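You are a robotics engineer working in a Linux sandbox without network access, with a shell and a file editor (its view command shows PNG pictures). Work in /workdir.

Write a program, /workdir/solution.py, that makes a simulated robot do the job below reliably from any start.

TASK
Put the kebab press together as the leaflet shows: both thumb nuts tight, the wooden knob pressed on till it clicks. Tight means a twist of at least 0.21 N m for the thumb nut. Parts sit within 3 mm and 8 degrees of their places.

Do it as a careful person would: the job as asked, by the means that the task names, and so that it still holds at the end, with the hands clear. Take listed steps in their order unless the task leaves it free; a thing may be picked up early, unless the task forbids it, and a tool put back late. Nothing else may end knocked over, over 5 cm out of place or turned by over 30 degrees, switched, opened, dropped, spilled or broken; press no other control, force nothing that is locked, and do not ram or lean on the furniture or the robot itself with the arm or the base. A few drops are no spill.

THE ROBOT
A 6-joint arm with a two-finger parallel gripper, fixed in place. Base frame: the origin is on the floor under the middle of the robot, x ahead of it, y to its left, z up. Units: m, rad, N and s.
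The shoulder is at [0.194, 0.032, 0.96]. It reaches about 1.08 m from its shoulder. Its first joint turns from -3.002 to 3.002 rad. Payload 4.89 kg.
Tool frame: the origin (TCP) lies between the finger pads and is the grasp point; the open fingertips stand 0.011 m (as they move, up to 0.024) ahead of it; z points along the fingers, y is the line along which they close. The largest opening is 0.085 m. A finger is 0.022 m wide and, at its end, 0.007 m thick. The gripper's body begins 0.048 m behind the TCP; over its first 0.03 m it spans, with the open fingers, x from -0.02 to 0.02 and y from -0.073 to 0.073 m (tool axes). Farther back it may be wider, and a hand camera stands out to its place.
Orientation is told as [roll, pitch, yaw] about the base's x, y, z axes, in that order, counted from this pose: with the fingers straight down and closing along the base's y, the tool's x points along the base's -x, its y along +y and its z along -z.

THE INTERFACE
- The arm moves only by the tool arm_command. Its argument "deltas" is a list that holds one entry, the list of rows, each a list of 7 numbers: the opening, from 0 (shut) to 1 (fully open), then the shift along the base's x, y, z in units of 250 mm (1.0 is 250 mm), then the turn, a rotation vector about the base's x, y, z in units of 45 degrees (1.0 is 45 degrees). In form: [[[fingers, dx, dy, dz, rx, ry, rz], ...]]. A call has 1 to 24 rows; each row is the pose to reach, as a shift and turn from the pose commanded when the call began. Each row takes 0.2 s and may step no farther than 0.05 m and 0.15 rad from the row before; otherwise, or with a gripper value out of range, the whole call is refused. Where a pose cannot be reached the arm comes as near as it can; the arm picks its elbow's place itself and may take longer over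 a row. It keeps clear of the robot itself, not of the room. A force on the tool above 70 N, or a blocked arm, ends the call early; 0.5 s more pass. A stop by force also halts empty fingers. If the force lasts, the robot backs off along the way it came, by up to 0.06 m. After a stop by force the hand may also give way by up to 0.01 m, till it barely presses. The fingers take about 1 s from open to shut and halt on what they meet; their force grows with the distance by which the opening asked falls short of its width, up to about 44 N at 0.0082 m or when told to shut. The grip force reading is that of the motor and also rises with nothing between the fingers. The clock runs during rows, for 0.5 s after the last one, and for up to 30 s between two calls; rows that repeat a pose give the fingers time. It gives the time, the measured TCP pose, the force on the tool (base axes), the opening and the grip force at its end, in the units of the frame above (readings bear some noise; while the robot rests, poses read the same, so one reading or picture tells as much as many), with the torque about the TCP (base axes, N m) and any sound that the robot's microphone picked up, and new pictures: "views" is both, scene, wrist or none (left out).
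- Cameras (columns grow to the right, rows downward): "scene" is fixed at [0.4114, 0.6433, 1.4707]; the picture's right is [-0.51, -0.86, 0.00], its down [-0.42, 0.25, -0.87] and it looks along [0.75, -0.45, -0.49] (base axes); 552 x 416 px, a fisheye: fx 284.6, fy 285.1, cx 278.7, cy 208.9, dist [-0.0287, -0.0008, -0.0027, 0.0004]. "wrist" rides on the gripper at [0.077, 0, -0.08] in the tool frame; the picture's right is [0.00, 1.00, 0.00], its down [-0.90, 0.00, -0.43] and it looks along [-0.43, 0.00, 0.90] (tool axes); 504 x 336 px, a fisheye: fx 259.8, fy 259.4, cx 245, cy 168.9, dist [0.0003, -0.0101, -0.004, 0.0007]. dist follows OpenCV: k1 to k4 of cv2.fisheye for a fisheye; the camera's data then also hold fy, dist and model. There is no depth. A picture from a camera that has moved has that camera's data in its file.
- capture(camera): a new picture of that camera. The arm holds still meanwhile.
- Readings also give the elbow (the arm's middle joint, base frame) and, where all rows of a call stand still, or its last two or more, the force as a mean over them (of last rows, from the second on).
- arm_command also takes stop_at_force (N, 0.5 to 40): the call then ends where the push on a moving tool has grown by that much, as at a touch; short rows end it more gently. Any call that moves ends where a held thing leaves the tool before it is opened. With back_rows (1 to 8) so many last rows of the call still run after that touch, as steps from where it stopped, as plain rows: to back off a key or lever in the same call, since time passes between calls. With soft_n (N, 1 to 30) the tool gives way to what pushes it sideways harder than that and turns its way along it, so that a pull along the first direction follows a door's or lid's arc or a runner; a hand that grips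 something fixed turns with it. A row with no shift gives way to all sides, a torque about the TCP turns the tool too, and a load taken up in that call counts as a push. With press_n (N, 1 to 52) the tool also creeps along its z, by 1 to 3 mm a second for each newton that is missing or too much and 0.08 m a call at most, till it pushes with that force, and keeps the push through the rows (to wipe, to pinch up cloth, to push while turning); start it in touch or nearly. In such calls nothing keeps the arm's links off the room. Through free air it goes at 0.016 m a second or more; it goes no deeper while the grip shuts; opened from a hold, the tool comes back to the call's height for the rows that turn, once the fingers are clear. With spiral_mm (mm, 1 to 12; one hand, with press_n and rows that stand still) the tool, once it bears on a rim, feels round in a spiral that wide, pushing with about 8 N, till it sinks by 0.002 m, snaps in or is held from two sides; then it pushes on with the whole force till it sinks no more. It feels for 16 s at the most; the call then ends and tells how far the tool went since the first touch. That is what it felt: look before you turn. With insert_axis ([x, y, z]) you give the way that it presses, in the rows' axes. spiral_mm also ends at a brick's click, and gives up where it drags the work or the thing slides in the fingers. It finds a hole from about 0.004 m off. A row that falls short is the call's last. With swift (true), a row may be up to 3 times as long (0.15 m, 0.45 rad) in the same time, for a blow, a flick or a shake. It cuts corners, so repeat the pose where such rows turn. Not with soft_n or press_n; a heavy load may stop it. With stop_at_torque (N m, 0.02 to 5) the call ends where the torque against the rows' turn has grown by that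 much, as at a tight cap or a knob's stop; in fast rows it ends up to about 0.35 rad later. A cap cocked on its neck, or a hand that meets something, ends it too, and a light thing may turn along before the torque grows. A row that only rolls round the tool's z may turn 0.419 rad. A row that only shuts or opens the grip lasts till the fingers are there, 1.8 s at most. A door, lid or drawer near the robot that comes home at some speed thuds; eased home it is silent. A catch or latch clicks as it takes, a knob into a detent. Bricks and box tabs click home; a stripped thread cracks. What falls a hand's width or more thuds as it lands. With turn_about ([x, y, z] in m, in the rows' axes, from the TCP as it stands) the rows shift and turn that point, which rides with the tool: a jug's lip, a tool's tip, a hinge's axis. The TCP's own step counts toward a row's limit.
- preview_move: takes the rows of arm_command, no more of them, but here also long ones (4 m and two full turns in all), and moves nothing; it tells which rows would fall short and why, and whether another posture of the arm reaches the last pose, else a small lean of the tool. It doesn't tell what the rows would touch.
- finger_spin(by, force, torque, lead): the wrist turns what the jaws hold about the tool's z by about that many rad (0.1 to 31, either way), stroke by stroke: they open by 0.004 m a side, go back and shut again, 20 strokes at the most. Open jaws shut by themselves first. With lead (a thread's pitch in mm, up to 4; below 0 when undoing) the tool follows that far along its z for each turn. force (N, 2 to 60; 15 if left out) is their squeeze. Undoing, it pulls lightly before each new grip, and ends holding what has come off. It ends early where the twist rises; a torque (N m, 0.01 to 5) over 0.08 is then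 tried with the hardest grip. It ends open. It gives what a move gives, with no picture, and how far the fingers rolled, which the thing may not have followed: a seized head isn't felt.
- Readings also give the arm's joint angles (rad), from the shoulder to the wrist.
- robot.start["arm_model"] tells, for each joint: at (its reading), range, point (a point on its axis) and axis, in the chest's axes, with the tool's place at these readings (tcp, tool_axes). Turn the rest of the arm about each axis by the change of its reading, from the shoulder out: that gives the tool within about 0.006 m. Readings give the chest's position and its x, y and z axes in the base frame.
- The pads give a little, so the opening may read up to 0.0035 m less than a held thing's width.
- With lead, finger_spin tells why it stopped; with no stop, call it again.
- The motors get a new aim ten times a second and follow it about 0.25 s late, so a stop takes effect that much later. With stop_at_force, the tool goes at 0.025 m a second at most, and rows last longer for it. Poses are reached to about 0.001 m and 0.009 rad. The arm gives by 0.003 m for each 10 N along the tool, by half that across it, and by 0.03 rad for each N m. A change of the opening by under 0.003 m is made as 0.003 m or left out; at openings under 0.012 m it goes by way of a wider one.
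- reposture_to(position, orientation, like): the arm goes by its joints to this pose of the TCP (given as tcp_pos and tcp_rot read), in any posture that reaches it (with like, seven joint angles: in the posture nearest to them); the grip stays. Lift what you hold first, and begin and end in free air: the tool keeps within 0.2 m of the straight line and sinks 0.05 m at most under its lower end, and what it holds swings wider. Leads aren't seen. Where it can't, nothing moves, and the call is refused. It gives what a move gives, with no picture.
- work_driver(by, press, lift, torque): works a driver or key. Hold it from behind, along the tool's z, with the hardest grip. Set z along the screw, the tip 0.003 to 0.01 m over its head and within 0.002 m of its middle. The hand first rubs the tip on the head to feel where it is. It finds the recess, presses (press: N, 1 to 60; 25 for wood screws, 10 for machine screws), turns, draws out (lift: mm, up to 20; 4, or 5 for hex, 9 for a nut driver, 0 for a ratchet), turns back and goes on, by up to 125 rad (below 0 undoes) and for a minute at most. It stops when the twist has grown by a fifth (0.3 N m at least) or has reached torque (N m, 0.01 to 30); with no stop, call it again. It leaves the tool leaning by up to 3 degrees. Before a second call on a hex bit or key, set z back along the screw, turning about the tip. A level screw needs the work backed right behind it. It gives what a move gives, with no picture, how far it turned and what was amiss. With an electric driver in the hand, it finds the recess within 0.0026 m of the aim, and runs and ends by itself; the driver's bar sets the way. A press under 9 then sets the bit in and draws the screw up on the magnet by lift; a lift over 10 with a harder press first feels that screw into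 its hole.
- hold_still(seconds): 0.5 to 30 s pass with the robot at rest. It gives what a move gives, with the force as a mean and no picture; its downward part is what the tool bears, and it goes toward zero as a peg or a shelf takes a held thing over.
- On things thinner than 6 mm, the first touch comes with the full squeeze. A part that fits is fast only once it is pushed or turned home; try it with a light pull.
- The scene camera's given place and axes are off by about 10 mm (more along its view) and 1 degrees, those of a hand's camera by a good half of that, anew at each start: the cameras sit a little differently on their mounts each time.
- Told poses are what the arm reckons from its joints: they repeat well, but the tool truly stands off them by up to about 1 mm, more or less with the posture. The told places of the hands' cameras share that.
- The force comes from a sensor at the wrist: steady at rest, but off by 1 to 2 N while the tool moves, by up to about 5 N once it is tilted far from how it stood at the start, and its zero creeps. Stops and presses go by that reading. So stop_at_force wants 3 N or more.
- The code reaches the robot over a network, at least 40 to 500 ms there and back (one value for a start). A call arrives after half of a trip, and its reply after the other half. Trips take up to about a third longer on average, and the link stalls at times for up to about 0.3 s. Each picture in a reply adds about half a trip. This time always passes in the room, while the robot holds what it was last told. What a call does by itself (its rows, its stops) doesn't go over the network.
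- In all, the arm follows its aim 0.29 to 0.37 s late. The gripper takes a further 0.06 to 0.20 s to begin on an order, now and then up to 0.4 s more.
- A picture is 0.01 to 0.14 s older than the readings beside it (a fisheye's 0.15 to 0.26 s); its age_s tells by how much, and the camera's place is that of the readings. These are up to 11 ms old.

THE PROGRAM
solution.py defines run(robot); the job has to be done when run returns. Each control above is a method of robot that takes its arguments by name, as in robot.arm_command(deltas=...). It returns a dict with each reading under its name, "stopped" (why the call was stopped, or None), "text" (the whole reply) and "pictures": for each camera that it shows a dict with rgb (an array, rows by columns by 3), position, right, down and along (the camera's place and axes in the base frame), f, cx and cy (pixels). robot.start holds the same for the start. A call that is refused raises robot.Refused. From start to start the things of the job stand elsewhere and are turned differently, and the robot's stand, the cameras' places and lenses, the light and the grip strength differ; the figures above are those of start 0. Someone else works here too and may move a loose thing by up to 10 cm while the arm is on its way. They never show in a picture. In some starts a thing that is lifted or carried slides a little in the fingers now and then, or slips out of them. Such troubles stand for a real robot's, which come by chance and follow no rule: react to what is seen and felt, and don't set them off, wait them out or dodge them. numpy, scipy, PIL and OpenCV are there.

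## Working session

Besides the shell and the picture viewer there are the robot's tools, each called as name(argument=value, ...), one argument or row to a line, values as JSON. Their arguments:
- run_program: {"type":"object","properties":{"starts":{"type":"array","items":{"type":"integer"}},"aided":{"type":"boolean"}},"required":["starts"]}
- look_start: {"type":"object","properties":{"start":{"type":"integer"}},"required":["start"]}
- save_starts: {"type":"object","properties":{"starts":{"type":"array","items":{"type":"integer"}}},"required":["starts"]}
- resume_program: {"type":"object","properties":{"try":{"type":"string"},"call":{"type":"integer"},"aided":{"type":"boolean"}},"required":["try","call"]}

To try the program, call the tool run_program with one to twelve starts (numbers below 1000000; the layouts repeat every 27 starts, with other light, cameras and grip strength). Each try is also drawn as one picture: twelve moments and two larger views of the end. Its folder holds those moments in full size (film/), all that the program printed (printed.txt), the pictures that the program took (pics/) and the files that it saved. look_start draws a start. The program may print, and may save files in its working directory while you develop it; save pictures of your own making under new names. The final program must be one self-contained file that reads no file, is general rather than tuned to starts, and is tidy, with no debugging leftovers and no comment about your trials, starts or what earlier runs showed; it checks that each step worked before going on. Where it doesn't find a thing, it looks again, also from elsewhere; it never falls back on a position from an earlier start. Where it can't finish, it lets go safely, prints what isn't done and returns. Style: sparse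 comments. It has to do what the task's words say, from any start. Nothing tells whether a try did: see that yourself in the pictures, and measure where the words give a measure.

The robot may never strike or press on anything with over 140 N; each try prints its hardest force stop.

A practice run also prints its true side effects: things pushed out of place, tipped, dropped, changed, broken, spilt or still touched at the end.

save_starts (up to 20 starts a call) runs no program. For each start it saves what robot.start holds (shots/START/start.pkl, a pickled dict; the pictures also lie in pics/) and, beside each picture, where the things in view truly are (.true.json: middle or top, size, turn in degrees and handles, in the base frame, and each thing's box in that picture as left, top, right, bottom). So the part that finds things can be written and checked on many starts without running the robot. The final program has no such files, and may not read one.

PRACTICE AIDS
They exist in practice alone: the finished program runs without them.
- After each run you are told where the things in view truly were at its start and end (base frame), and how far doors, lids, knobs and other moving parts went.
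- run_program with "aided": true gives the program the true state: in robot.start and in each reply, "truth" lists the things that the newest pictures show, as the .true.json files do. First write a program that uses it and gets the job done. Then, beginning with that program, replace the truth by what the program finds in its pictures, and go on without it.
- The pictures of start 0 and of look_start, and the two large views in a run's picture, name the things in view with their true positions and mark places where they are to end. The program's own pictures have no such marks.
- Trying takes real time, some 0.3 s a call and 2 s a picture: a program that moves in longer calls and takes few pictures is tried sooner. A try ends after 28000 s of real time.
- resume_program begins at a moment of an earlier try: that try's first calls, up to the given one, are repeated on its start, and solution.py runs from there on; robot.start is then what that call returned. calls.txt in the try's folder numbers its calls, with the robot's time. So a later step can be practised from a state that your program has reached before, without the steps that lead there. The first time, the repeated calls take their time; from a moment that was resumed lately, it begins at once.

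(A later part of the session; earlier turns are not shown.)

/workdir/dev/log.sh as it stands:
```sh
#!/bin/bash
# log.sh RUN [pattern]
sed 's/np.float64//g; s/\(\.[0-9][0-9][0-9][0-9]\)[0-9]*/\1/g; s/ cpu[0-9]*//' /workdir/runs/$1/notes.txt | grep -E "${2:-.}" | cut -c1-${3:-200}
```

run_program(
  starts=[3,7,9,12,17,20],
  aided=true,
)

```text
start 3: the program ran to its end; ended at 1412 s after 444 calls; force stops 0; side effects: none; picture: runs/017_start3/film.png
truly, at the start (base frame, m): press stand middle [0.705, -0.15, 0.849], turned -90.0 degrees; steel dish middle [0.53, -0.174, 0.764], turned 95.0 degrees; black spacer middle [0.55, -0.055, 0.781], turned -69.0 degrees; black spacer middle [0.886, -0.082, 0.753], turned 85.0 degrees; wide yoke middle [0.775, 0.11, 0.772], turned -90.0 degrees; brass nozzle middle [0.575, -0.31, 0.78], turned -90.0 degrees; steel barrel middle [0.822, -0.247, 0.789], turned -173.0 degrees; white piston middle [0.641, -0.388, 0.814], turned 161.0 degrees; red crossbar middle [0.68, 0.11, 0.773], turned -90.0 degrees; green collar middle [0.59, 0.029, 0.76], turned 85.0 degrees; thumb nut middle [0.6, -0.494, 0.76], turned -170.0 degrees; thumb nut middle [0.673, -0.32, 0.76], turned 125.0 degrees; wooden knob middle [0.55, -0.566, 0.77], turned 103.0 degrees; white plate rest middle [0.73, 0.11, 0.759], turned -90.0 degrees
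truly, at the end (base frame, m): press stand middle [0.705, -0.15, 0.849], turned -90.0 degrees; steel dish middle [0.705, -0.15, 0.782], turned 110.0 degrees; black spacer middle [0.705, -0.222, 0.799], turned -81.0 degrees; black spacer middle [0.705, -0.077, 0.799], turned 77.0 degrees; wide yoke middle [0.705, -0.15, 0.834], turned -90.0 degrees; steel barrel middle [0.705, -0.15, 0.877], turned -173.0 degrees; white piston middle [0.706, -0.15, 0.914], turned 176.0 degrees; red crossbar middle [0.705, -0.15, 0.922], turned -90.0 degrees; green collar middle [0.706, -0.15, 0.937], turned 29.0 degrees; thumb nut middle [0.705, -0.078, 0.937], turned -159.0 degrees; thumb nut middle [0.705, -0.222, 0.937], turned -156.0 degrees; wooden knob middle [0.706, -0.15, 0.983], turned 132.0 degrees; blue prep board middle [0.675, -0.15, 0.746], turned -90.0 degrees; white nozzle holder middle [0.575, -0.31, 0.765], turned -90.0 degrees; leaflet middle [1.039, -0.108, 0.873], turned -100.0 degrees; white plate rest middle [0.73, 0.11, 0.759], turned -90.0 degrees
the spacer is no longer there; trying again
the spacer does not go in; trying again
the nozzle cannot be put there as it is held; trying again

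start 7: the program crashed; ended at 607 s after 219 calls; force stops 0; side effects: press yoke is still touched; picture: runs/017_start7/film.png
truly, at the start (base frame, m): press stand middle [0.762, -0.304, 0.849], turned -93.0 degrees; steel dish middle [0.589, -0.315, 0.764], turned 160.0 degrees; black spacer middle [0.893, -0.23, 0.781], turned -6.0 degrees; black spacer middle [0.71, -0.164, 0.781], turned 41.0 degrees; wide yoke middle [0.846, -0.048, 0.772], turned -93.0 degrees; brass nozzle middle [0.624, -0.457, 0.78], turned -93.0 degrees; steel barrel middle [0.721, -0.502, 0.789], turned 113.0 degrees; white piston middle [0.882, -0.409, 0.814], turned 84.0 degrees; red crossbar middle [0.751, -0.043, 0.773], turned -93.0 degrees; green collar middle [0.601, 0.002, 0.76], turned -116.0 degrees; thumb nut middle [0.669, -0.574, 0.76], turned -138.0 degrees; thumb nut middle [0.851, -0.54, 0.76], turned -32.0 degrees; wooden knob middle [0.633, -0.692, 0.77], turned -29.0 degrees
truly, at the end (base frame, m): press stand middle [0.773, -0.313, 0.849], turned -102.0 degrees; steel dish middle [0.857, -0.296, 0.777], turned 131.0 degrees; black spacer middle [0.759, -0.383, 0.799], turned -46.0 degrees; black spacer middle [0.788, -0.242, 0.799], turned 26.0 degrees; wide yoke middle [0.763, -0.302, 1.002], turned 87.0 degrees; brass nozzle middle [0.624, -0.457, 0.78], turned -93.0 degrees; steel barrel middle [0.721, -0.502, 0.789], turned 113.0 degrees; white piston middle [0.882, -0.409, 0.814], turned 84.0 degrees; red crossbar middle [0.746, -0.022, 0.773], turned -100.0 degrees; green collar middle [0.601, 0.002, 0.76], turned -116.0 degrees; thumb nut middle [0.669, -0.574, 0.76], turned -138.0 degrees; thumb nut middle [0.851, -0.54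, 0.76], turned -32.0 degrees; wooden knob middle [0.633, -0.692, 0.77], turned -29.0 degrees; blue prep board middle [0.732, -0.302, 0.746], turned -93.0 degrees; white nozzle holder middle [0.624, -0.457, 0.765], turned -93.0 degrees; white plate rest middle [0.801, -0.045, 0.759], turned -93.0 degrees
the dish is no longer there; trying again
the arm was stopped in row 14: the held thing left the tool; trying again
the arm was stopped in row 18: the held thing left the tool; trying again
the fingers missed the yoke; trying again
Traceback (most recent call last):
  File "solution.py", line 1342, in run
    job.put(step)
    ~~~~~~~^^^^^^
  File "solution.py", line 1319, in put
    reached = self.insert(step)
  File "solution.py", line 1186, in insert
    self.find_press()
    ~~~~~~~~~~~~~~~^^
  File "solution.py", line 1280, in find_press
    self.things.remove(old)
    ~~~~~~~~~~~~~~~~~~^^^^^
ValueError: list.remove(x): x not in list

start 9: the program ran to its end; ended at 351 s after 100 calls; force stops 0; side effects: none; picture: runs/017_start9/film.png
truly, at the start (base frame, m): press stand middle [0.868, -0.235, 0.849], turned -73.0 degrees; steel dish middle [0.704, -0.214, 0.764], turned -173.0 degrees; black spacer middle [0.646, -0.006, 0.781], turned -147.0 degrees; black spacer middle [0.677, -0.088, 0.781], turned -13.0 degrees; wide yoke middle [0.875, 0.068, 0.772], turned -90.0 degrees; brass nozzle middle [0.675, -0.352, 0.78], turned -90.0 degrees; steel barrel middle [0.794, -0.435, 0.789], turned -163.0 degrees; white piston middle [0.837, -0.539, 0.814], turned -115.0 degrees; red crossbar middle [0.78, 0.068, 0.773], turned -90.0 degrees; green collar middle [0.594, -0.168, 0.755], turned -18.0 degrees; thumb nut middle [0.661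, -0.518, 0.76], turned -77.0 degrees; thumb nut middle [0.726, -0.512, 0.76], turned -68.0 degrees; wooden knob middle [0.702, -0.611, 0.77], turned 134.0 degrees; blue prep board middle [0.775, -0.192, 0.746], turned -90.0 degrees; white nozzle holder middle [0.675, -0.352, 0.765], turned -90.0 degrees
truly, at the end (base frame, m): press stand middle [0.868, -0.235, 0.849], turned -73.0 degrees; steel dish middle [0.704, -0.214, 0.764], turned -173.0 degrees; black spacer middle [0.646, -0.006, 0.781], turned -147.0 degrees; black spacer middle [0.677, -0.088, 0.781], turned -13.0 degrees; wide yoke middle [0.875, 0.068, 0.772], turned -90.0 degrees; brass nozzle middle [0.675, -0.352, 0.78], turned -90.0 degrees; steel barrel middle [0.794, -0.435, 0.789], turned -163.0 degrees; white piston middle [0.837, -0.539, 0.814], turned -115.0 degrees; red crossbar middle [0.78, 0.068, 0.773], turned -90.0 degrees; green collar middle [0.594, -0.168, 0.755], turned -18.0 degrees; thumb nut middle [0.661, -0.518, 0.76], turned -77.0 degrees; thumb nut middle [0.726, -0.512, 0.76], turned -68.0 degrees; wooden knob middle [0.702, -0.611, 0.77], turned 134.0 degrees; blue prep board middle [0.775, -0.192, 0.746], turned -90.0 degrees; white nozzle holder middle [0.675, -0.352, 0.765], turned -90.0 degrees; white plate rest middle [0.83, 0.068, 0.759], turned -90.0 degrees
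Not done: the collar is not in sight.

start 12: the program crashed; ended at 461 s after 168 calls; force stops 0; side effects: press yoke is still touched; picture: runs/017_start12/film.png
truly, at the start (base frame, m): press stand middle [0.706, -0.223, 0.849], turned 28.0 degrees; steel dish middle [0.485, -0.219, 0.764], turned 9.0 degrees; black spacer middle [0.571, -0.032, 0.781], turned 29.0 degrees; black spacer middle [0.557, -0.117, 0.781], turned -171.0 degrees; wide yoke middle [0.725, 0.06, 0.772], turned -90.0 degrees; brass nozzle middle [0.525, -0.36, 0.78], turned -90.0 degrees; steel barrel middle [0.512, -0.55, 0.789], turned -118.0 degrees; white piston middle [0.717, -0.53, 0.814], turned -127.0 degrees; red crossbar middle [0.63, 0.06, 0.773], turned -90.0 degrees; green collar middle [0.467, -0.023, 0.76], turned 79.0 degrees; thumb nut middle [0.599, -0.453, 0.76], turned -28.0 degrees; thumb nut middle [0.618, -0.516, 0.76], turned 110.0 degrees; wooden knob middle [0.57, -0.702, 0.758], turned 63.0 degrees; white nozzle holder middle [0.525, -0.36, 0.765], turned -90.0 degrees
truly, at the end (base frame, m): press stand middle [0.706, -0.223, 0.849], turned 28.0 degrees; steel dish middle [0.707, -0.223, 0.782], turned -2.0 degrees; black spacer middle [0.77, -0.19, 0.799], turned 5.0 degrees; black spacer middle [0.643, -0.257, 0.799], turned -152.0 degrees; wide yoke middle [0.707, -0.225, 1.001], turned 29.0 degrees; brass nozzle middle [0.525, -0.36, 0.78], turned -90.0 degrees; steel barrel middle [0.512, -0.55, 0.789], turned -118.0 degrees; white piston middle [0.717, -0.53, 0.814], turned -127.0 degrees; red crossbar middle [0.633, 0.066, 0.773], turned -93.0 degrees; green collar middle [0.467, -0.023, 0.76], turned 79.0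 degrees; thumb nut middle [0.599, -0.453, 0.76], turned -28.0 degrees; thumb nut middle [0.618, -0.516, 0.76], turned 110.0 degrees; wooden knob middle [0.57, -0.702, 0.758], turned 63.0 degrees; blue prep board middle [0.625, -0.2, 0.746], turned -90.0 degrees; white nozzle holder middle [0.525, -0.36, 0.765], turned -90.0 degrees; leaflet middle [0.974, -0.102, 0.873], turned -101.0 degrees
the arm was stopped in row 14: the held thing left the tool; trying again
the yoke is no longer there; trying again
there is no way to grip the yoke; trying again
the fingers missed the yoke; trying again
Traceback (most recent call last):
  File "solution.py", line 1342, in run
    job.put(step)
    ~~~~~~~^^^^^^
  File "solution.py", line 1319, in put
    reached = self.insert(step)
  File "solution.py", line 1186, in insert
    self.find_press()
    ~~~~~~~~~~~~~~~^^
  File "solution.py", line 1280, in find_press
    self.things.remove(old)
    ~~~~~~~~~~~~~~~~~~^^^^^
ValueError: list.remove(x): x not in list

start 17: the program ran to its end; ended at 133 s after 33 calls; force stops 0; side effects: none; picture: runs/017_start17/film.png
truly, at the start (base frame, m): press stand middle [0.868, -0.274, 0.849], turned 131.0 degrees; steel dish middle [0.692, -0.136, 0.764], turned 78.0 degrees; black spacer middle [0.814, -0.09, 0.781], turned 7.0 degrees; black spacer middle [0.933, 0.023, 0.781], turned 47.0 degrees; wide yoke middle [1.05, -0.117, 0.772], turned -135.0 degrees; brass nozzle middle [0.612, -0.272, 0.78], turned -135.0 degrees; steel barrel middle [0.77, -0.482, 0.789], turned -89.0 degrees; white piston middle [0.605, -0.535, 0.814], turned 129.0 degrees; red crossbar middle [0.983, -0.049, 0.773], turned -135.0 degrees; thumb nut middle [0.586,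 -0.349, 0.76], turned -107.0 degrees; thumb nut middle [0.663, -0.568, 0.76], turned -15.0 degrees; wooden knob middle [0.41, -0.385, 0.77], turned -116.0 degrees
truly, at the end (base frame, m): press stand middle [0.827, -0.253, 0.849], turned 118.0 degrees; steel dish middle [0.691, -0.135, 0.764], turned 78.0 degrees; black spacer middle [0.814, -0.089, 0.781], turned 7.0 degrees; black spacer middle [0.933, 0.023, 0.781], turned 47.0 degrees; wide yoke middle [1.05, -0.116, 0.772], turned -135.0 degrees; brass nozzle middle [0.611, -0.272, 0.78], turned -135.0 degrees; steel barrel middle [0.77, -0.481, 0.789], turned -89.0 degrees; white piston middle [0.605, -0.534, 0.814], turned 129.0 degrees; red crossbar middle [0.983, -0.049, 0.773], turned -135.0 degrees; green collar middle [0.961, 0.083, 0.76], turned 37.0 degrees; thumb nut middle [0.586, -0.348, 0.76], turned -107.0 degrees; thumb nut middle [0.662, -0.567, 0.76], turned -15.0 degrees; wooden knob middle [0.41, -0.384, 0.77], turned -116.0 degrees; blue prep board middle [0.795, -0.229, 0.746], turned -135.0 degrees; leaflet middle [1.051, -0.477, 0.873], turned -132.0 degrees; white nozzle holder middle [0.611, -0.272, 0.765], turned -135.0 degrees
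Not done: the arm fell short.

start 20: the program ran to its end; ended at 1054 s after 304 calls; force stops 0; side effects: none; picture: runs/017_start20/film.png
truly, at the start (base frame, m): press stand middle [0.756, 0.337, 0.849], turned 56.0 degrees; steel dish middle [0.599, 0.149, 0.764], turned -17.0 degrees; black spacer middle [0.477, 0.377, 0.781], turned -48.0 degrees; black spacer middle [0.56, 0.316, 0.781], turned -174.0 degrees; wide yoke middle [0.569, 0.525, 0.772], turned -45.0 degrees; brass nozzle middle [0.724, 0.087, 0.78], turned -45.0 degrees; steel barrel middle [0.938, 0.243, 0.789], turned 141.0 degrees; white piston middle [0.937, 0.065, 0.814], turned 166.0 degrees; red crossbar middle [0.501, 0.458, 0.773], turned -45.0 degrees; green collar middle [0.355, 0.373, 0.76], turned -127.0 degrees; thumb nut middle [0.778, 0.168, 0.76], turned 97.0 degrees; thumb nut middle [0.833, 0.01, 0.76], turned 8.0 degrees; wooden knob middle [0.994, -0.055, 0.76], turned 66.0 degrees; white nozzle holder middle [0.724, 0.087, 0.765], turned -45.0 degrees; blue prep board middle [0.682, 0.271, 0.746], turned -45.0 degrees
truly, at the end (base frame, m): press stand middle [0.756, 0.337, 0.849], turned 56.0 degrees; steel dish middle [0.757, 0.335, 0.782], turned 23.0 degrees; black spacer middle [0.716, 0.278, 0.799], turned -168.0 degrees; wide yoke middle [0.756, 0.337, 0.834], turned -124.0 degrees; steel barrel middle [0.756, 0.335, 0.877], turned 151.0 degrees; white piston middle [0.756, 0.336, 0.914], turned -168.0 degrees; red crossbar middle [0.756, 0.335, 0.922], turned 56.0 degrees; green collar middle [0.756, 0.336, 0.937], turned -144.0 degrees; thumb nut middle [0.716, 0.277, 0.937], turned -103.0 degrees; thumb nut middle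 [0.797, 0.396, 0.937], turned -120.0 degrees; wooden knob middle [0.756, 0.336, 0.983], turned -17.0 degrees; leaflet middle [0.909, 0.515, 0.873], turned -43.0 degrees; blue prep board middle [0.682, 0.271, 0.746], turned -45.0 degrees; white nozzle holder middle [0.725, 0.087, 0.765], turned -45.0 degrees; white plate rest middle [0.537, 0.494, 0.759], turned -45.0 degrees
```

```bash
cd /workdir; echo "--3"; dev/log.sh 017_start3 "TROUBLE|SLID|SPIRAL|DOUBT|move over|==|nut at|spin" 230 | head -70; echo "--17"; dev/log.sh 017_start17 | tail -4; echo "--9"; dev/log.sh 017_start9 "collar|mount"
```

```text
--3
[36 140s] == dish ((0.3650), (0.2828), (0,))
[50 170s] == spacer ((0.3036), (0.4650), (0,))
[68 206s] == spacer ((0.2194), (0.0692), (0,))
[70 211s] TROUBLE the spacer is no longer there
[86 249s] move over [ 0.8049 -0.3681  0.7639] 0.2674 ((0.0862), (0.1189), (0,))
[94 270s] held SLID 0.41 [-0.   0.8 -2.3  0.  22.6 -0.1] spacer [ 0.7775 -0.3662  0.7942] t74 err[1.5 0.8 1.2] tt105
[103 292s] == spacer ((1.3782), (0.4086), (0,))
[114 323s] held SLID 0.49 [  0.    0.8  -0.6  -0.  -55.5  -0. ] spacer [ 0.7069 -0.0761  0.9879] t177 err[ 0.9  0.9 -0.1] tt180
[177 494s] TROUBLE the spacer does not go in
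[181 507s] held SLID 0.39 [-0.  -0.7  4.  -0.  -4.6  0.1] spacer [ 0.7767 -0.3676  0.7874] t106 err[ 0.7  0.4 -2.6] tt102
[190 529s] == spacer ((1.3787), (0.4015), (0,))
[201 559s] held SLID 0.55 [  0.    0.9  -0.6  -0.  -51.4  -0. ] spacer [ 0.707  -0.0763  0.9879] t177 err[ 1.   0.7 -0.1] tt180
[208 579s] SPIRAL 93.0 [ 0.2582 -1.9091] F[-0.5, -2.1, -2.4] M[0.01, 0.01, 0.02] w0.0243   chest axes: [[1.0, 0.0, 0.0], [0.0, 1.0, 0.0], [0.0, 0.0, 1.0]]
[217 604s] SPIRAL 93.6 [ 0.4466 -2.0834] F[-1.3, -2.2, -2.1] M[0.04, -0.03, 0.09] w0.0243   chest axes: [[1.0, 0.0, 0.0], [0.0, 1.0, 0.0], [0.0, 0.0, 1.0]]
[226 630s] SPIRAL 90.5 [ 0.2443 -1.4848] F[-1.2, -1.7, -1.7] M[0.07, -0.03, 0.1] w0.0239   chest axes: [[1.0, 0.0, 0.0], [0.0, 1.0, 0.0], [0.0, 0.0, 1.0]]
[230 636s] == yoke ((0.0056), (0.0298), (0,))
[247 669s] == nozzle ((0.1127), (0.0006), (0,))
[256 689s] held SLID 0.29 [ 0.   0.9 -2.2  0.  -8.9  0. ] nozzle [ 0.7076 -0.1486  0.8744] t1 err[0.6 1.4 2.4] tt0
[256 689s] TROUBLE the nozzle cannot be put there as it is held
[262 704s] == nozzle ((0.1081), (4.6305e-05), (0,))
[276 733s] SPIRAL 59.7 [-0.5138 -1.4255] F[0.6, -0.4, -0.4] M[0.01, 0.07, 0.01] w0.0490 stopped in row 2: it sank and bears again, or is held from two sides; the commanded pose is now the measured one  stopped in row 2: it sank an
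[286 754s] == barrel ((0.0001), (0.0002), (0,))
[300 784s] == piston ((8.8643e-06), (0.0008), (0,))
[315 816s] == crossbar ((0.1971), (0.0243), (0,))
[332 850s] == thumb nut ((0.0015), (0.1024), (0,))
[345 908s] spin 0.966 10.001 F[0.6, -0.7, -1.1] M[0.11, 0.1, -0.01] w0.0445  
[346 909s] nut at 184.5 0.38 thumb nut [ 0.7066 -0.2206  0.9445] t0 err[1.6 1.4 0.5] tt0
[348 952s] spin 0.9653 10.001 F[0.4, 0.1, -1.1] M[-0.02, 0.05, -0.01] w0.0445  
[349 953s] nut at 182.5 0.29 thumb nut [ 0.7066 -0.2206  0.9425] t0 err[1.6 1.4 0.5] tt0
[351 1005s] spin 0.9625 10.001 F[0.9, 0.1, -0.6] M[-0.01, 0.14, 0.0] w0.0445  
[352 1006s] nut at 179.5 0.33 thumb nut [ 0.7066 -0.2206  0.9395] t0 err[ 1.6  1.4 -0.5] tt0
[354 1049s] spin 0.9599 10.001 F[0.9, -0.6, -1.2] M[0.1, 0.13, -0.01] w0.0445  
[355 1050s] nut at 177.5 0.34 thumb nut [ 0.7066 -0.2206  0.9375] t0 err[ 1.6  1.4 -0.5] tt0
[357 1078s] spin 0.9592 2.478 F[0.6, -0.4, -1.6] M[0.05, 0.08, -0.02] w0.0445 the twist at the wrist rose to the torque asked for 
[358 1079s] nut at 177.0 0.37 thumb nut [ 0.7066 -0.2206  0.937 ] t0 err[1.6 1.4 0. ] tt0
[360 1082s] == thumb nut ((0.0010), (0.1026), (0,))
[369 1103s] held SLID 0.23 [-0.   0.7 -1.9 -0.  44.8  0. ] thumb nut [ 0.7063 -0.0764  0.9678] t3 err[0.3 0.6 1.8] tt0
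[371 1106s] held SLID 0.27 [-0.   0.7  0.2 -0.  38.3  0. ] thumb nut [ 0.706  -0.0754  0.9663] t2 err[0.  1.6 1.3] tt3
[376 1115s] SPIRAL 186.7 [-1.3031  0.2228] F[0.4, -0.4, -1.0] M[0.06, 0.04, 0.0] w0.0296 stopped in row 2: it sank and bears again, or is held from two sides; the commanded pose is now the measured one  stopped in row 2: it sank a
[378 1158s] spin 0.9625 10.001 F[0.4, -0.9, -1.0] M[0.11, 0.04, 0.0] w0.0445  
[379 1159s] nut at 183.0 0.34 thumb nut [ 0.7061 -0.0766  0.943 ] t0 err[1.1 1.4 0. ] tt0
[381 1203s] spin 0.9619 10.001 F[0.7, -1.0, -1.0] M[0.13, 0.09, -0.01] w0.0445  
[382 1204s] nut at 181.0 0.35 thumb nut [ 0.7061 -0.0766  0.941 ] t0 err[1.1 1.4 0. ] tt0
[384 1248s] spin 0.9605 10.001 F[1.1, -1.4, -1.1] M[0.19, 0.15, -0.01] w0.0445  
[385 1250s] nut at 179.0 0.34 thumb nut [ 0.7061 -0.0766  0.939 ] t0 err[1.1 1.4 0. ] tt0
[387 1298s] spin 0.9598 7.714 F[0.2, -0.4, -0.9] M[0.06, 0.02, 0.0] w0.0445 the twist at the wrist rose to the torque asked for 
[388 1300s] nut at 177.5 0.38 thumb nut [ 0.7061 -0.0766  0.9375] t0 err[1.1 1.4 0.5] tt0
[390 1303s] == collar ((0.2007), (0.0241), (0,))
[398 1321s] held SLID 0.34 [ -0.    0.9  -0.5  -0.  -36.5  -0. ] collar [ 0.7064 -0.148   0.9969] t2 err[1.4 0.  0.9] tt1
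[400 1326s] held SLID 0.34 [ 0.   0.6  2.2  0.   5.6 -0. ] collar [ 0.7067 -0.1472  0.9946] t1 err[ 1.7 -0.2 -1.4] tt2
[402 1329s] held SLID 0.35 [  0.    0.1   0.1  -0.  -32.5  -0. ] collar [ 0.7061 -0.1486  0.9971] t2 err[ 2.1 -0.6 -1.9] tt1
[407 1343s] SPIRAL 175.7 [ 0.5227 -1.2413] F[0.7, -1.3, -0.3] M[0.15, 0.1, 0.0] w0.0312 stopped in row 2: it sank and bears again, or is held from two sides; the commanded pose is now the measured one  stopped in row 2: it sank an
[417 1365s] == knob ((0.0012), (0.0004), (0,))
--17
[27 108s] mount [ 0.6  1.4  0.7 -8.3  0.3 -7.9]
[27 108s] stand stand [ 0.8696 -0.2749  0.849 ] t0 err[ 1.6 -0.9  0. ] tt0
[27 108s] drag [-0.0568  0.0218  0.    ] 0.9563
[31 128s] dragged F[11.9, -17.9, 0.2] M[-0.27, -0.21, -0.3] w0.0127  
--9
[18 58s] mount [ -0.7  -1.    0.7 -19.   17.6   2.2]
[18 58s] locate collar 0.26 collar [1.127  0.3745 0.7548] t30 err[533.  542.5  -0.2] tt31
[33 135s] locate collar 0.24 collar [ 0.5952 -0.1722  0.7548] t30 err[ 1.2 -4.2 -0.2] tt31
[51 194s] locate collar 0.23 collar [ 0.591  -0.1621  0.748 ] t0 err[-3.   5.9 -7. ] tt31
[57 211s] locate collar 0.23 collar [ 0.6038 -0.1755  0.7678] t90 err[ 9.8 -7.5 12.8] tt31
[76 272s] locate collar 0.29 collar [1.1119 0.3797 0.7548] t30 err[517.9 547.7  -0.2] tt31
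[82 291s] locate collar 0.26 collar [ 0.5941 -0.1724  0.7548] t30 err[ 0.1 -4.4 -0.2] tt31
[100 351s] locate collar 0.24 collar [ 0.5953 -0.1634  0.7548] t30 err[ 1.3  4.6 -0.2] tt31
```

```bash
cd /workdir && echo "--7"; dev/log.sh 017_start7 "." 190 | sed -n '18,90p' | grep -v "entry\|gripped\|down at"; echo "--12";  dev/log.sh 017_start12 "." 190 | sed -n '/== yoke/,$p'
```

```text
--7
[34 129s] stand stand [ 0.7634 -0.3039  0.849 ] t0 err[ 1.4  0.1 -0. ] tt0
[34 129s] == dish ((0.3707), (0.2747), (0,))
[36 141s] confirm 0.06 dish [ 0.5874 -0.3131  0.7635] t0 err[-53.6 -73.1  -0.5] tt0
[36 141s] TROUBLE the dish is no longer there
[45 159s] locate dish 0.44 dish [ 0.6418 -0.2401  0.7635] t0 err[ 0.8 -0.1 -0.5] tt0
[45 159s] == dish ((0.3824), (0.3439), (0,))
[47 164s] confirm 0.35 dish [ 0.6418 -0.2402  0.7635] t0 err[ 0.8 -0.2 -0.5] tt0
[54 183s] held SLID 0.5 [ -0.   -0.4  -0.2  -0.  -42.3  -0.4] dish [ 0.7635 -0.3054  0.7964] t2 err[-0.5 -0.4  1.4] tt2
[56 186s] held  0.49 [ 0.2  0.1  0.  -0.   0.1 -0.3] dish [ 0.7633 -0.3037  0.7965] t0 err[-0.7  0.3  0.5] tt1
[56 186s] confirm 0.46 stand [ 0.7637 -0.304   0.849 ] t0 err[ 1.7 -0.  -0. ] tt0
[62 196s] confirm 0.41 dish [ 0.7647 -0.3035  0.7815] t0 err[ 0.7  0.5 -0.5] tt0
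[62 196s] seated [ 0.414  -1.3047] [ 0.3328 -0.302 ]
[62 196s] == spacer ((0.2201), (0.0696), (0,))
[64 202s] confirm 0.64 spacer [ 0.8946 -0.2305  0.781 ] t0 err[ 1.6 -0.5  0. ] tt0
[70 215s] held  0.44 [ 0.   0.5 -0.  -0.   0.2  0. ] spacer [ 0.7604 -0.3753  0.9865] t0 err[ 1.4 -0.3  0.5] tt0
[70 215s] confirm 0.44 stand [ 0.7632 -0.3037  0.849 ] t0 err[ 1.2  0.3 -0. ] tt0
[79 232s] confirm 0.26 spacer [ 0.7601 -0.3755  0.799 ] t0 err[ 1.1 -0.5  0. ] tt0
[79 232s] seated [ 0.247  -0.3181] [-0.1702  0.2508]
[79 232s] == spacer ((0.2203), (0.0690), (0,))
[81 238s] confirm 0.6 spacer [ 0.7121 -0.1638  0.781 ] t0 err[2.1 0.2 0. ] tt0
[87 251s] held  0.45 [ 0.   0.  -0.   0.  -0.1  0. ] spacer [ 0.767  -0.2316  0.9862] t0 err[ 1.  -0.6  0.2] tt1
[87 251s] confirm 0.49 stand [ 0.7638 -0.3043  0.849 ] t0 err[ 1.8 -0.3 -0. ] tt0
[96 268s] confirm 0.21 spacer [ 0.7671 -0.2324  0.799 ] t0 err[ 1.1 -0.4  0. ] tt0
[96 268s] DOUBT [-0.4446 -0.0305]
[101 283s] confirm 0.41 spacer [ 0.767  -0.2324  0.799 ] t0 err[ 1.  -0.4  0. ] tt0
[101 283s] seated [-0.4302  0.0469] [-0.209   0.0627]
[101 283s] == yoke ((0.0180), (0.0324), (0,))
[103 289s] confirm 0.6 yoke [ 0.8464 -0.0475  0.772 ] t0 err[0.4 0.5 0. ] tt0
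[109 303s] held  0.52 [ 0.1 -0.5 -0.   0.   1.2  0.3] yoke [ 0.7644 -0.3043  0.9639] t180 err[ 0.4  0.7 -0.1] tt0
[109 303s] confirm 0.26 stand [ 0.7638 -0.3062  0.849 ] t0 err[ 1.8 -2.2 -0. ] tt0
[118 325s] locate stand 0 None
[134 379s] locate stand 0 None
[140 399s] locate stand 0 None
[156 453s] TROUBLE the arm was stopped in row 14: the held thing left the tool
[165 474s] locate yoke 0.51 yoke [ 0.664  -0.2948  0.7712] t8 err[1.  0.2 0.2] tt8
[172 492s] locate yoke 0.24 yoke [ 0.6643 -0.2943  0.772 ] t0 err[1.3 0.7 1. ] tt8
[180 515s] locate yoke 0.5 yoke [ 0.664  -0.2947  0.7708] t9 err[ 1.   0.3 -0.2] tt8
[180 515s] == yoke ((0.0151), (0.0328), (0,))
[182 520s] confirm 0.63 yoke [ 0.6643 -0.2943  0.7708] t9 err[ 1.3  0.7 -0.2] tt8
[187 531s] TROUBLE the arm was stopped in row 18: the held thing left the tool
[196 550s] locate yoke 0.38 yoke [ 0.7046 -0.2025  0.772 ] t0 err[-1.4  2.5  4. ] tt159
[196 550s] == yoke ((0.0925), (0.0737), (0,))
[198 557s] confirm 0.3 yoke [ 0.704  -0.2044  0.772 ] t0 err[-2.   0.6  4. ] tt159
[201 563s] TROUBLE the fingers missed the yoke
[210 587s] locate yoke 0.58 yoke [ 0.6909 -0.1859  0.758 ] t0 err[ 0.9  0.1 -0. ] tt180
[210 587s] == yoke ((0.1635), (0.1139), (0,))
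[212 592s] confirm 0.59 yoke [ 0.6909 -0.186   0.758 ] t0 err[0.9 0.  0. ] tt180
[218 605s] held  0.29 [-0.4 -0.4 -0.   0.  -0.8  0.2] yoke [ 0.7637 -0.3036  0.9639] t180 err[ 0.7 -1.6  1.9] tt177
[218 605s] confirm 0.15 stand [ 0.7652 -0.3018  0.849 ] t0 err[-7.8 11.2 -0. ] tt0
--12
[81 240s] == yoke ((0.0206), (0.0323), (0,))
[83 245s] confirm 0.63 yoke [0.7265 0.0595 0.772 ] t0 err[ 1.5 -0.5 -0. ] tt0
[86 251s] gripped 0.0581 [ 0.9292 -0.4183 -0.2721] [-2.2  0.5  3.7]
[89 259s] held  0.37 [ 0.2  0.6  0.  -0.   1.4 -0.1] yoke [ 0.7079 -0.2237  0.9644] t0 err[-0.1 -0.7 -0.6] tt0
[89 259s] confirm 0.31 stand [ 0.7096 -0.2225  0.849 ] t0 err[ 3.6  0.5 -0. ] tt0
[97 277s] locate stand 0 None
[98 283s] TROUBLE the arm was stopped in row 14: the held thing left the tool
[107 303s] locate yoke 0.35 yoke [ 0.6174 -0.0662  0.772 ] t0 err[ 0.4 -2.2 -0. ] tt31
[114 323s] locate yoke 0.24 yoke [ 0.6169 -0.0682  0.772 ] t0 err[-0.1 -4.2 -0. ] tt31
[122 347s] locate yoke 0.42 yoke [ 0.4072 -0.4604  0.7729] t13 err[-209.8 -396.4    0.9] tt31
[122 347s] == yoke ((0.0048), (0.0728), (0,))
[125 357s] confirm 0.05 yoke [ 0.404  -0.4627  0.7729] t13 err[-213.  -398.7    0.9] tt31
[125 357s] TROUBLE the yoke is no longer there
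[134 377s] locate yoke 0.45 yoke [ 0.613  -0.0639  0.758 ] t0 err[ -4.    0.1 -14. ] tt31
[134 377s] TROUBLE there is no way to grip the yoke
[143 400s] locate yoke 0.36 yoke [ 0.6174 -0.0668  0.772 ] t0 err[ 0.4 -2.8 -0. ] tt31
[143 400s] == yoke ((0.3071), (0.1006), (0,))
[145 408s] confirm 0.25 yoke [ 0.6175 -0.0682  0.772 ] t0 err[ 0.5 -4.2 -0. ] tt31
[148 415s] gripped 0.0 [0.4861 0.4646 0.3305] [-1.1 -1.8  3.5]
[148 415s] TROUBLE the fingers missed the yoke
[157 438s] locate yoke 0.57 yoke [ 0.6151 -0.0766  0.758 ] t0 err[ 1.1 -0.6 -0. ] tt0
[157 438s] == yoke ((0.1564), (0.2777), (0,))
[159 444s] confirm 0.64 yoke [ 0.6153 -0.0764  0.758 ] t0 err[ 1.3 -0.4  0. ] tt0
[162 450s] gripped 0.0581 [-0.6854 -0.2059 -0.3674] [-0.7  0.3  0. ]
[165 456s] held SLID 0.17 [-0.  -0.   3.3 -0.  -0.7  0. ] yoke [ 0.7061 -0.2206  0.961 ] t179 err[ 1.1 -0.6 -2. ] tt15
[167 459s] held  0.16 [-0.  -0.   0.   0.   0.2 -0.1] yoke [ 0.7072 -0.2231  0.9636] t180 err[ 1.2 -0.1 -1.4] tt15
[167 459s] confirm 0.19 stand [ 0.7105 -0.2278  0.849 ] t0 err[-3.5  9.2 -7. ] tt9
```

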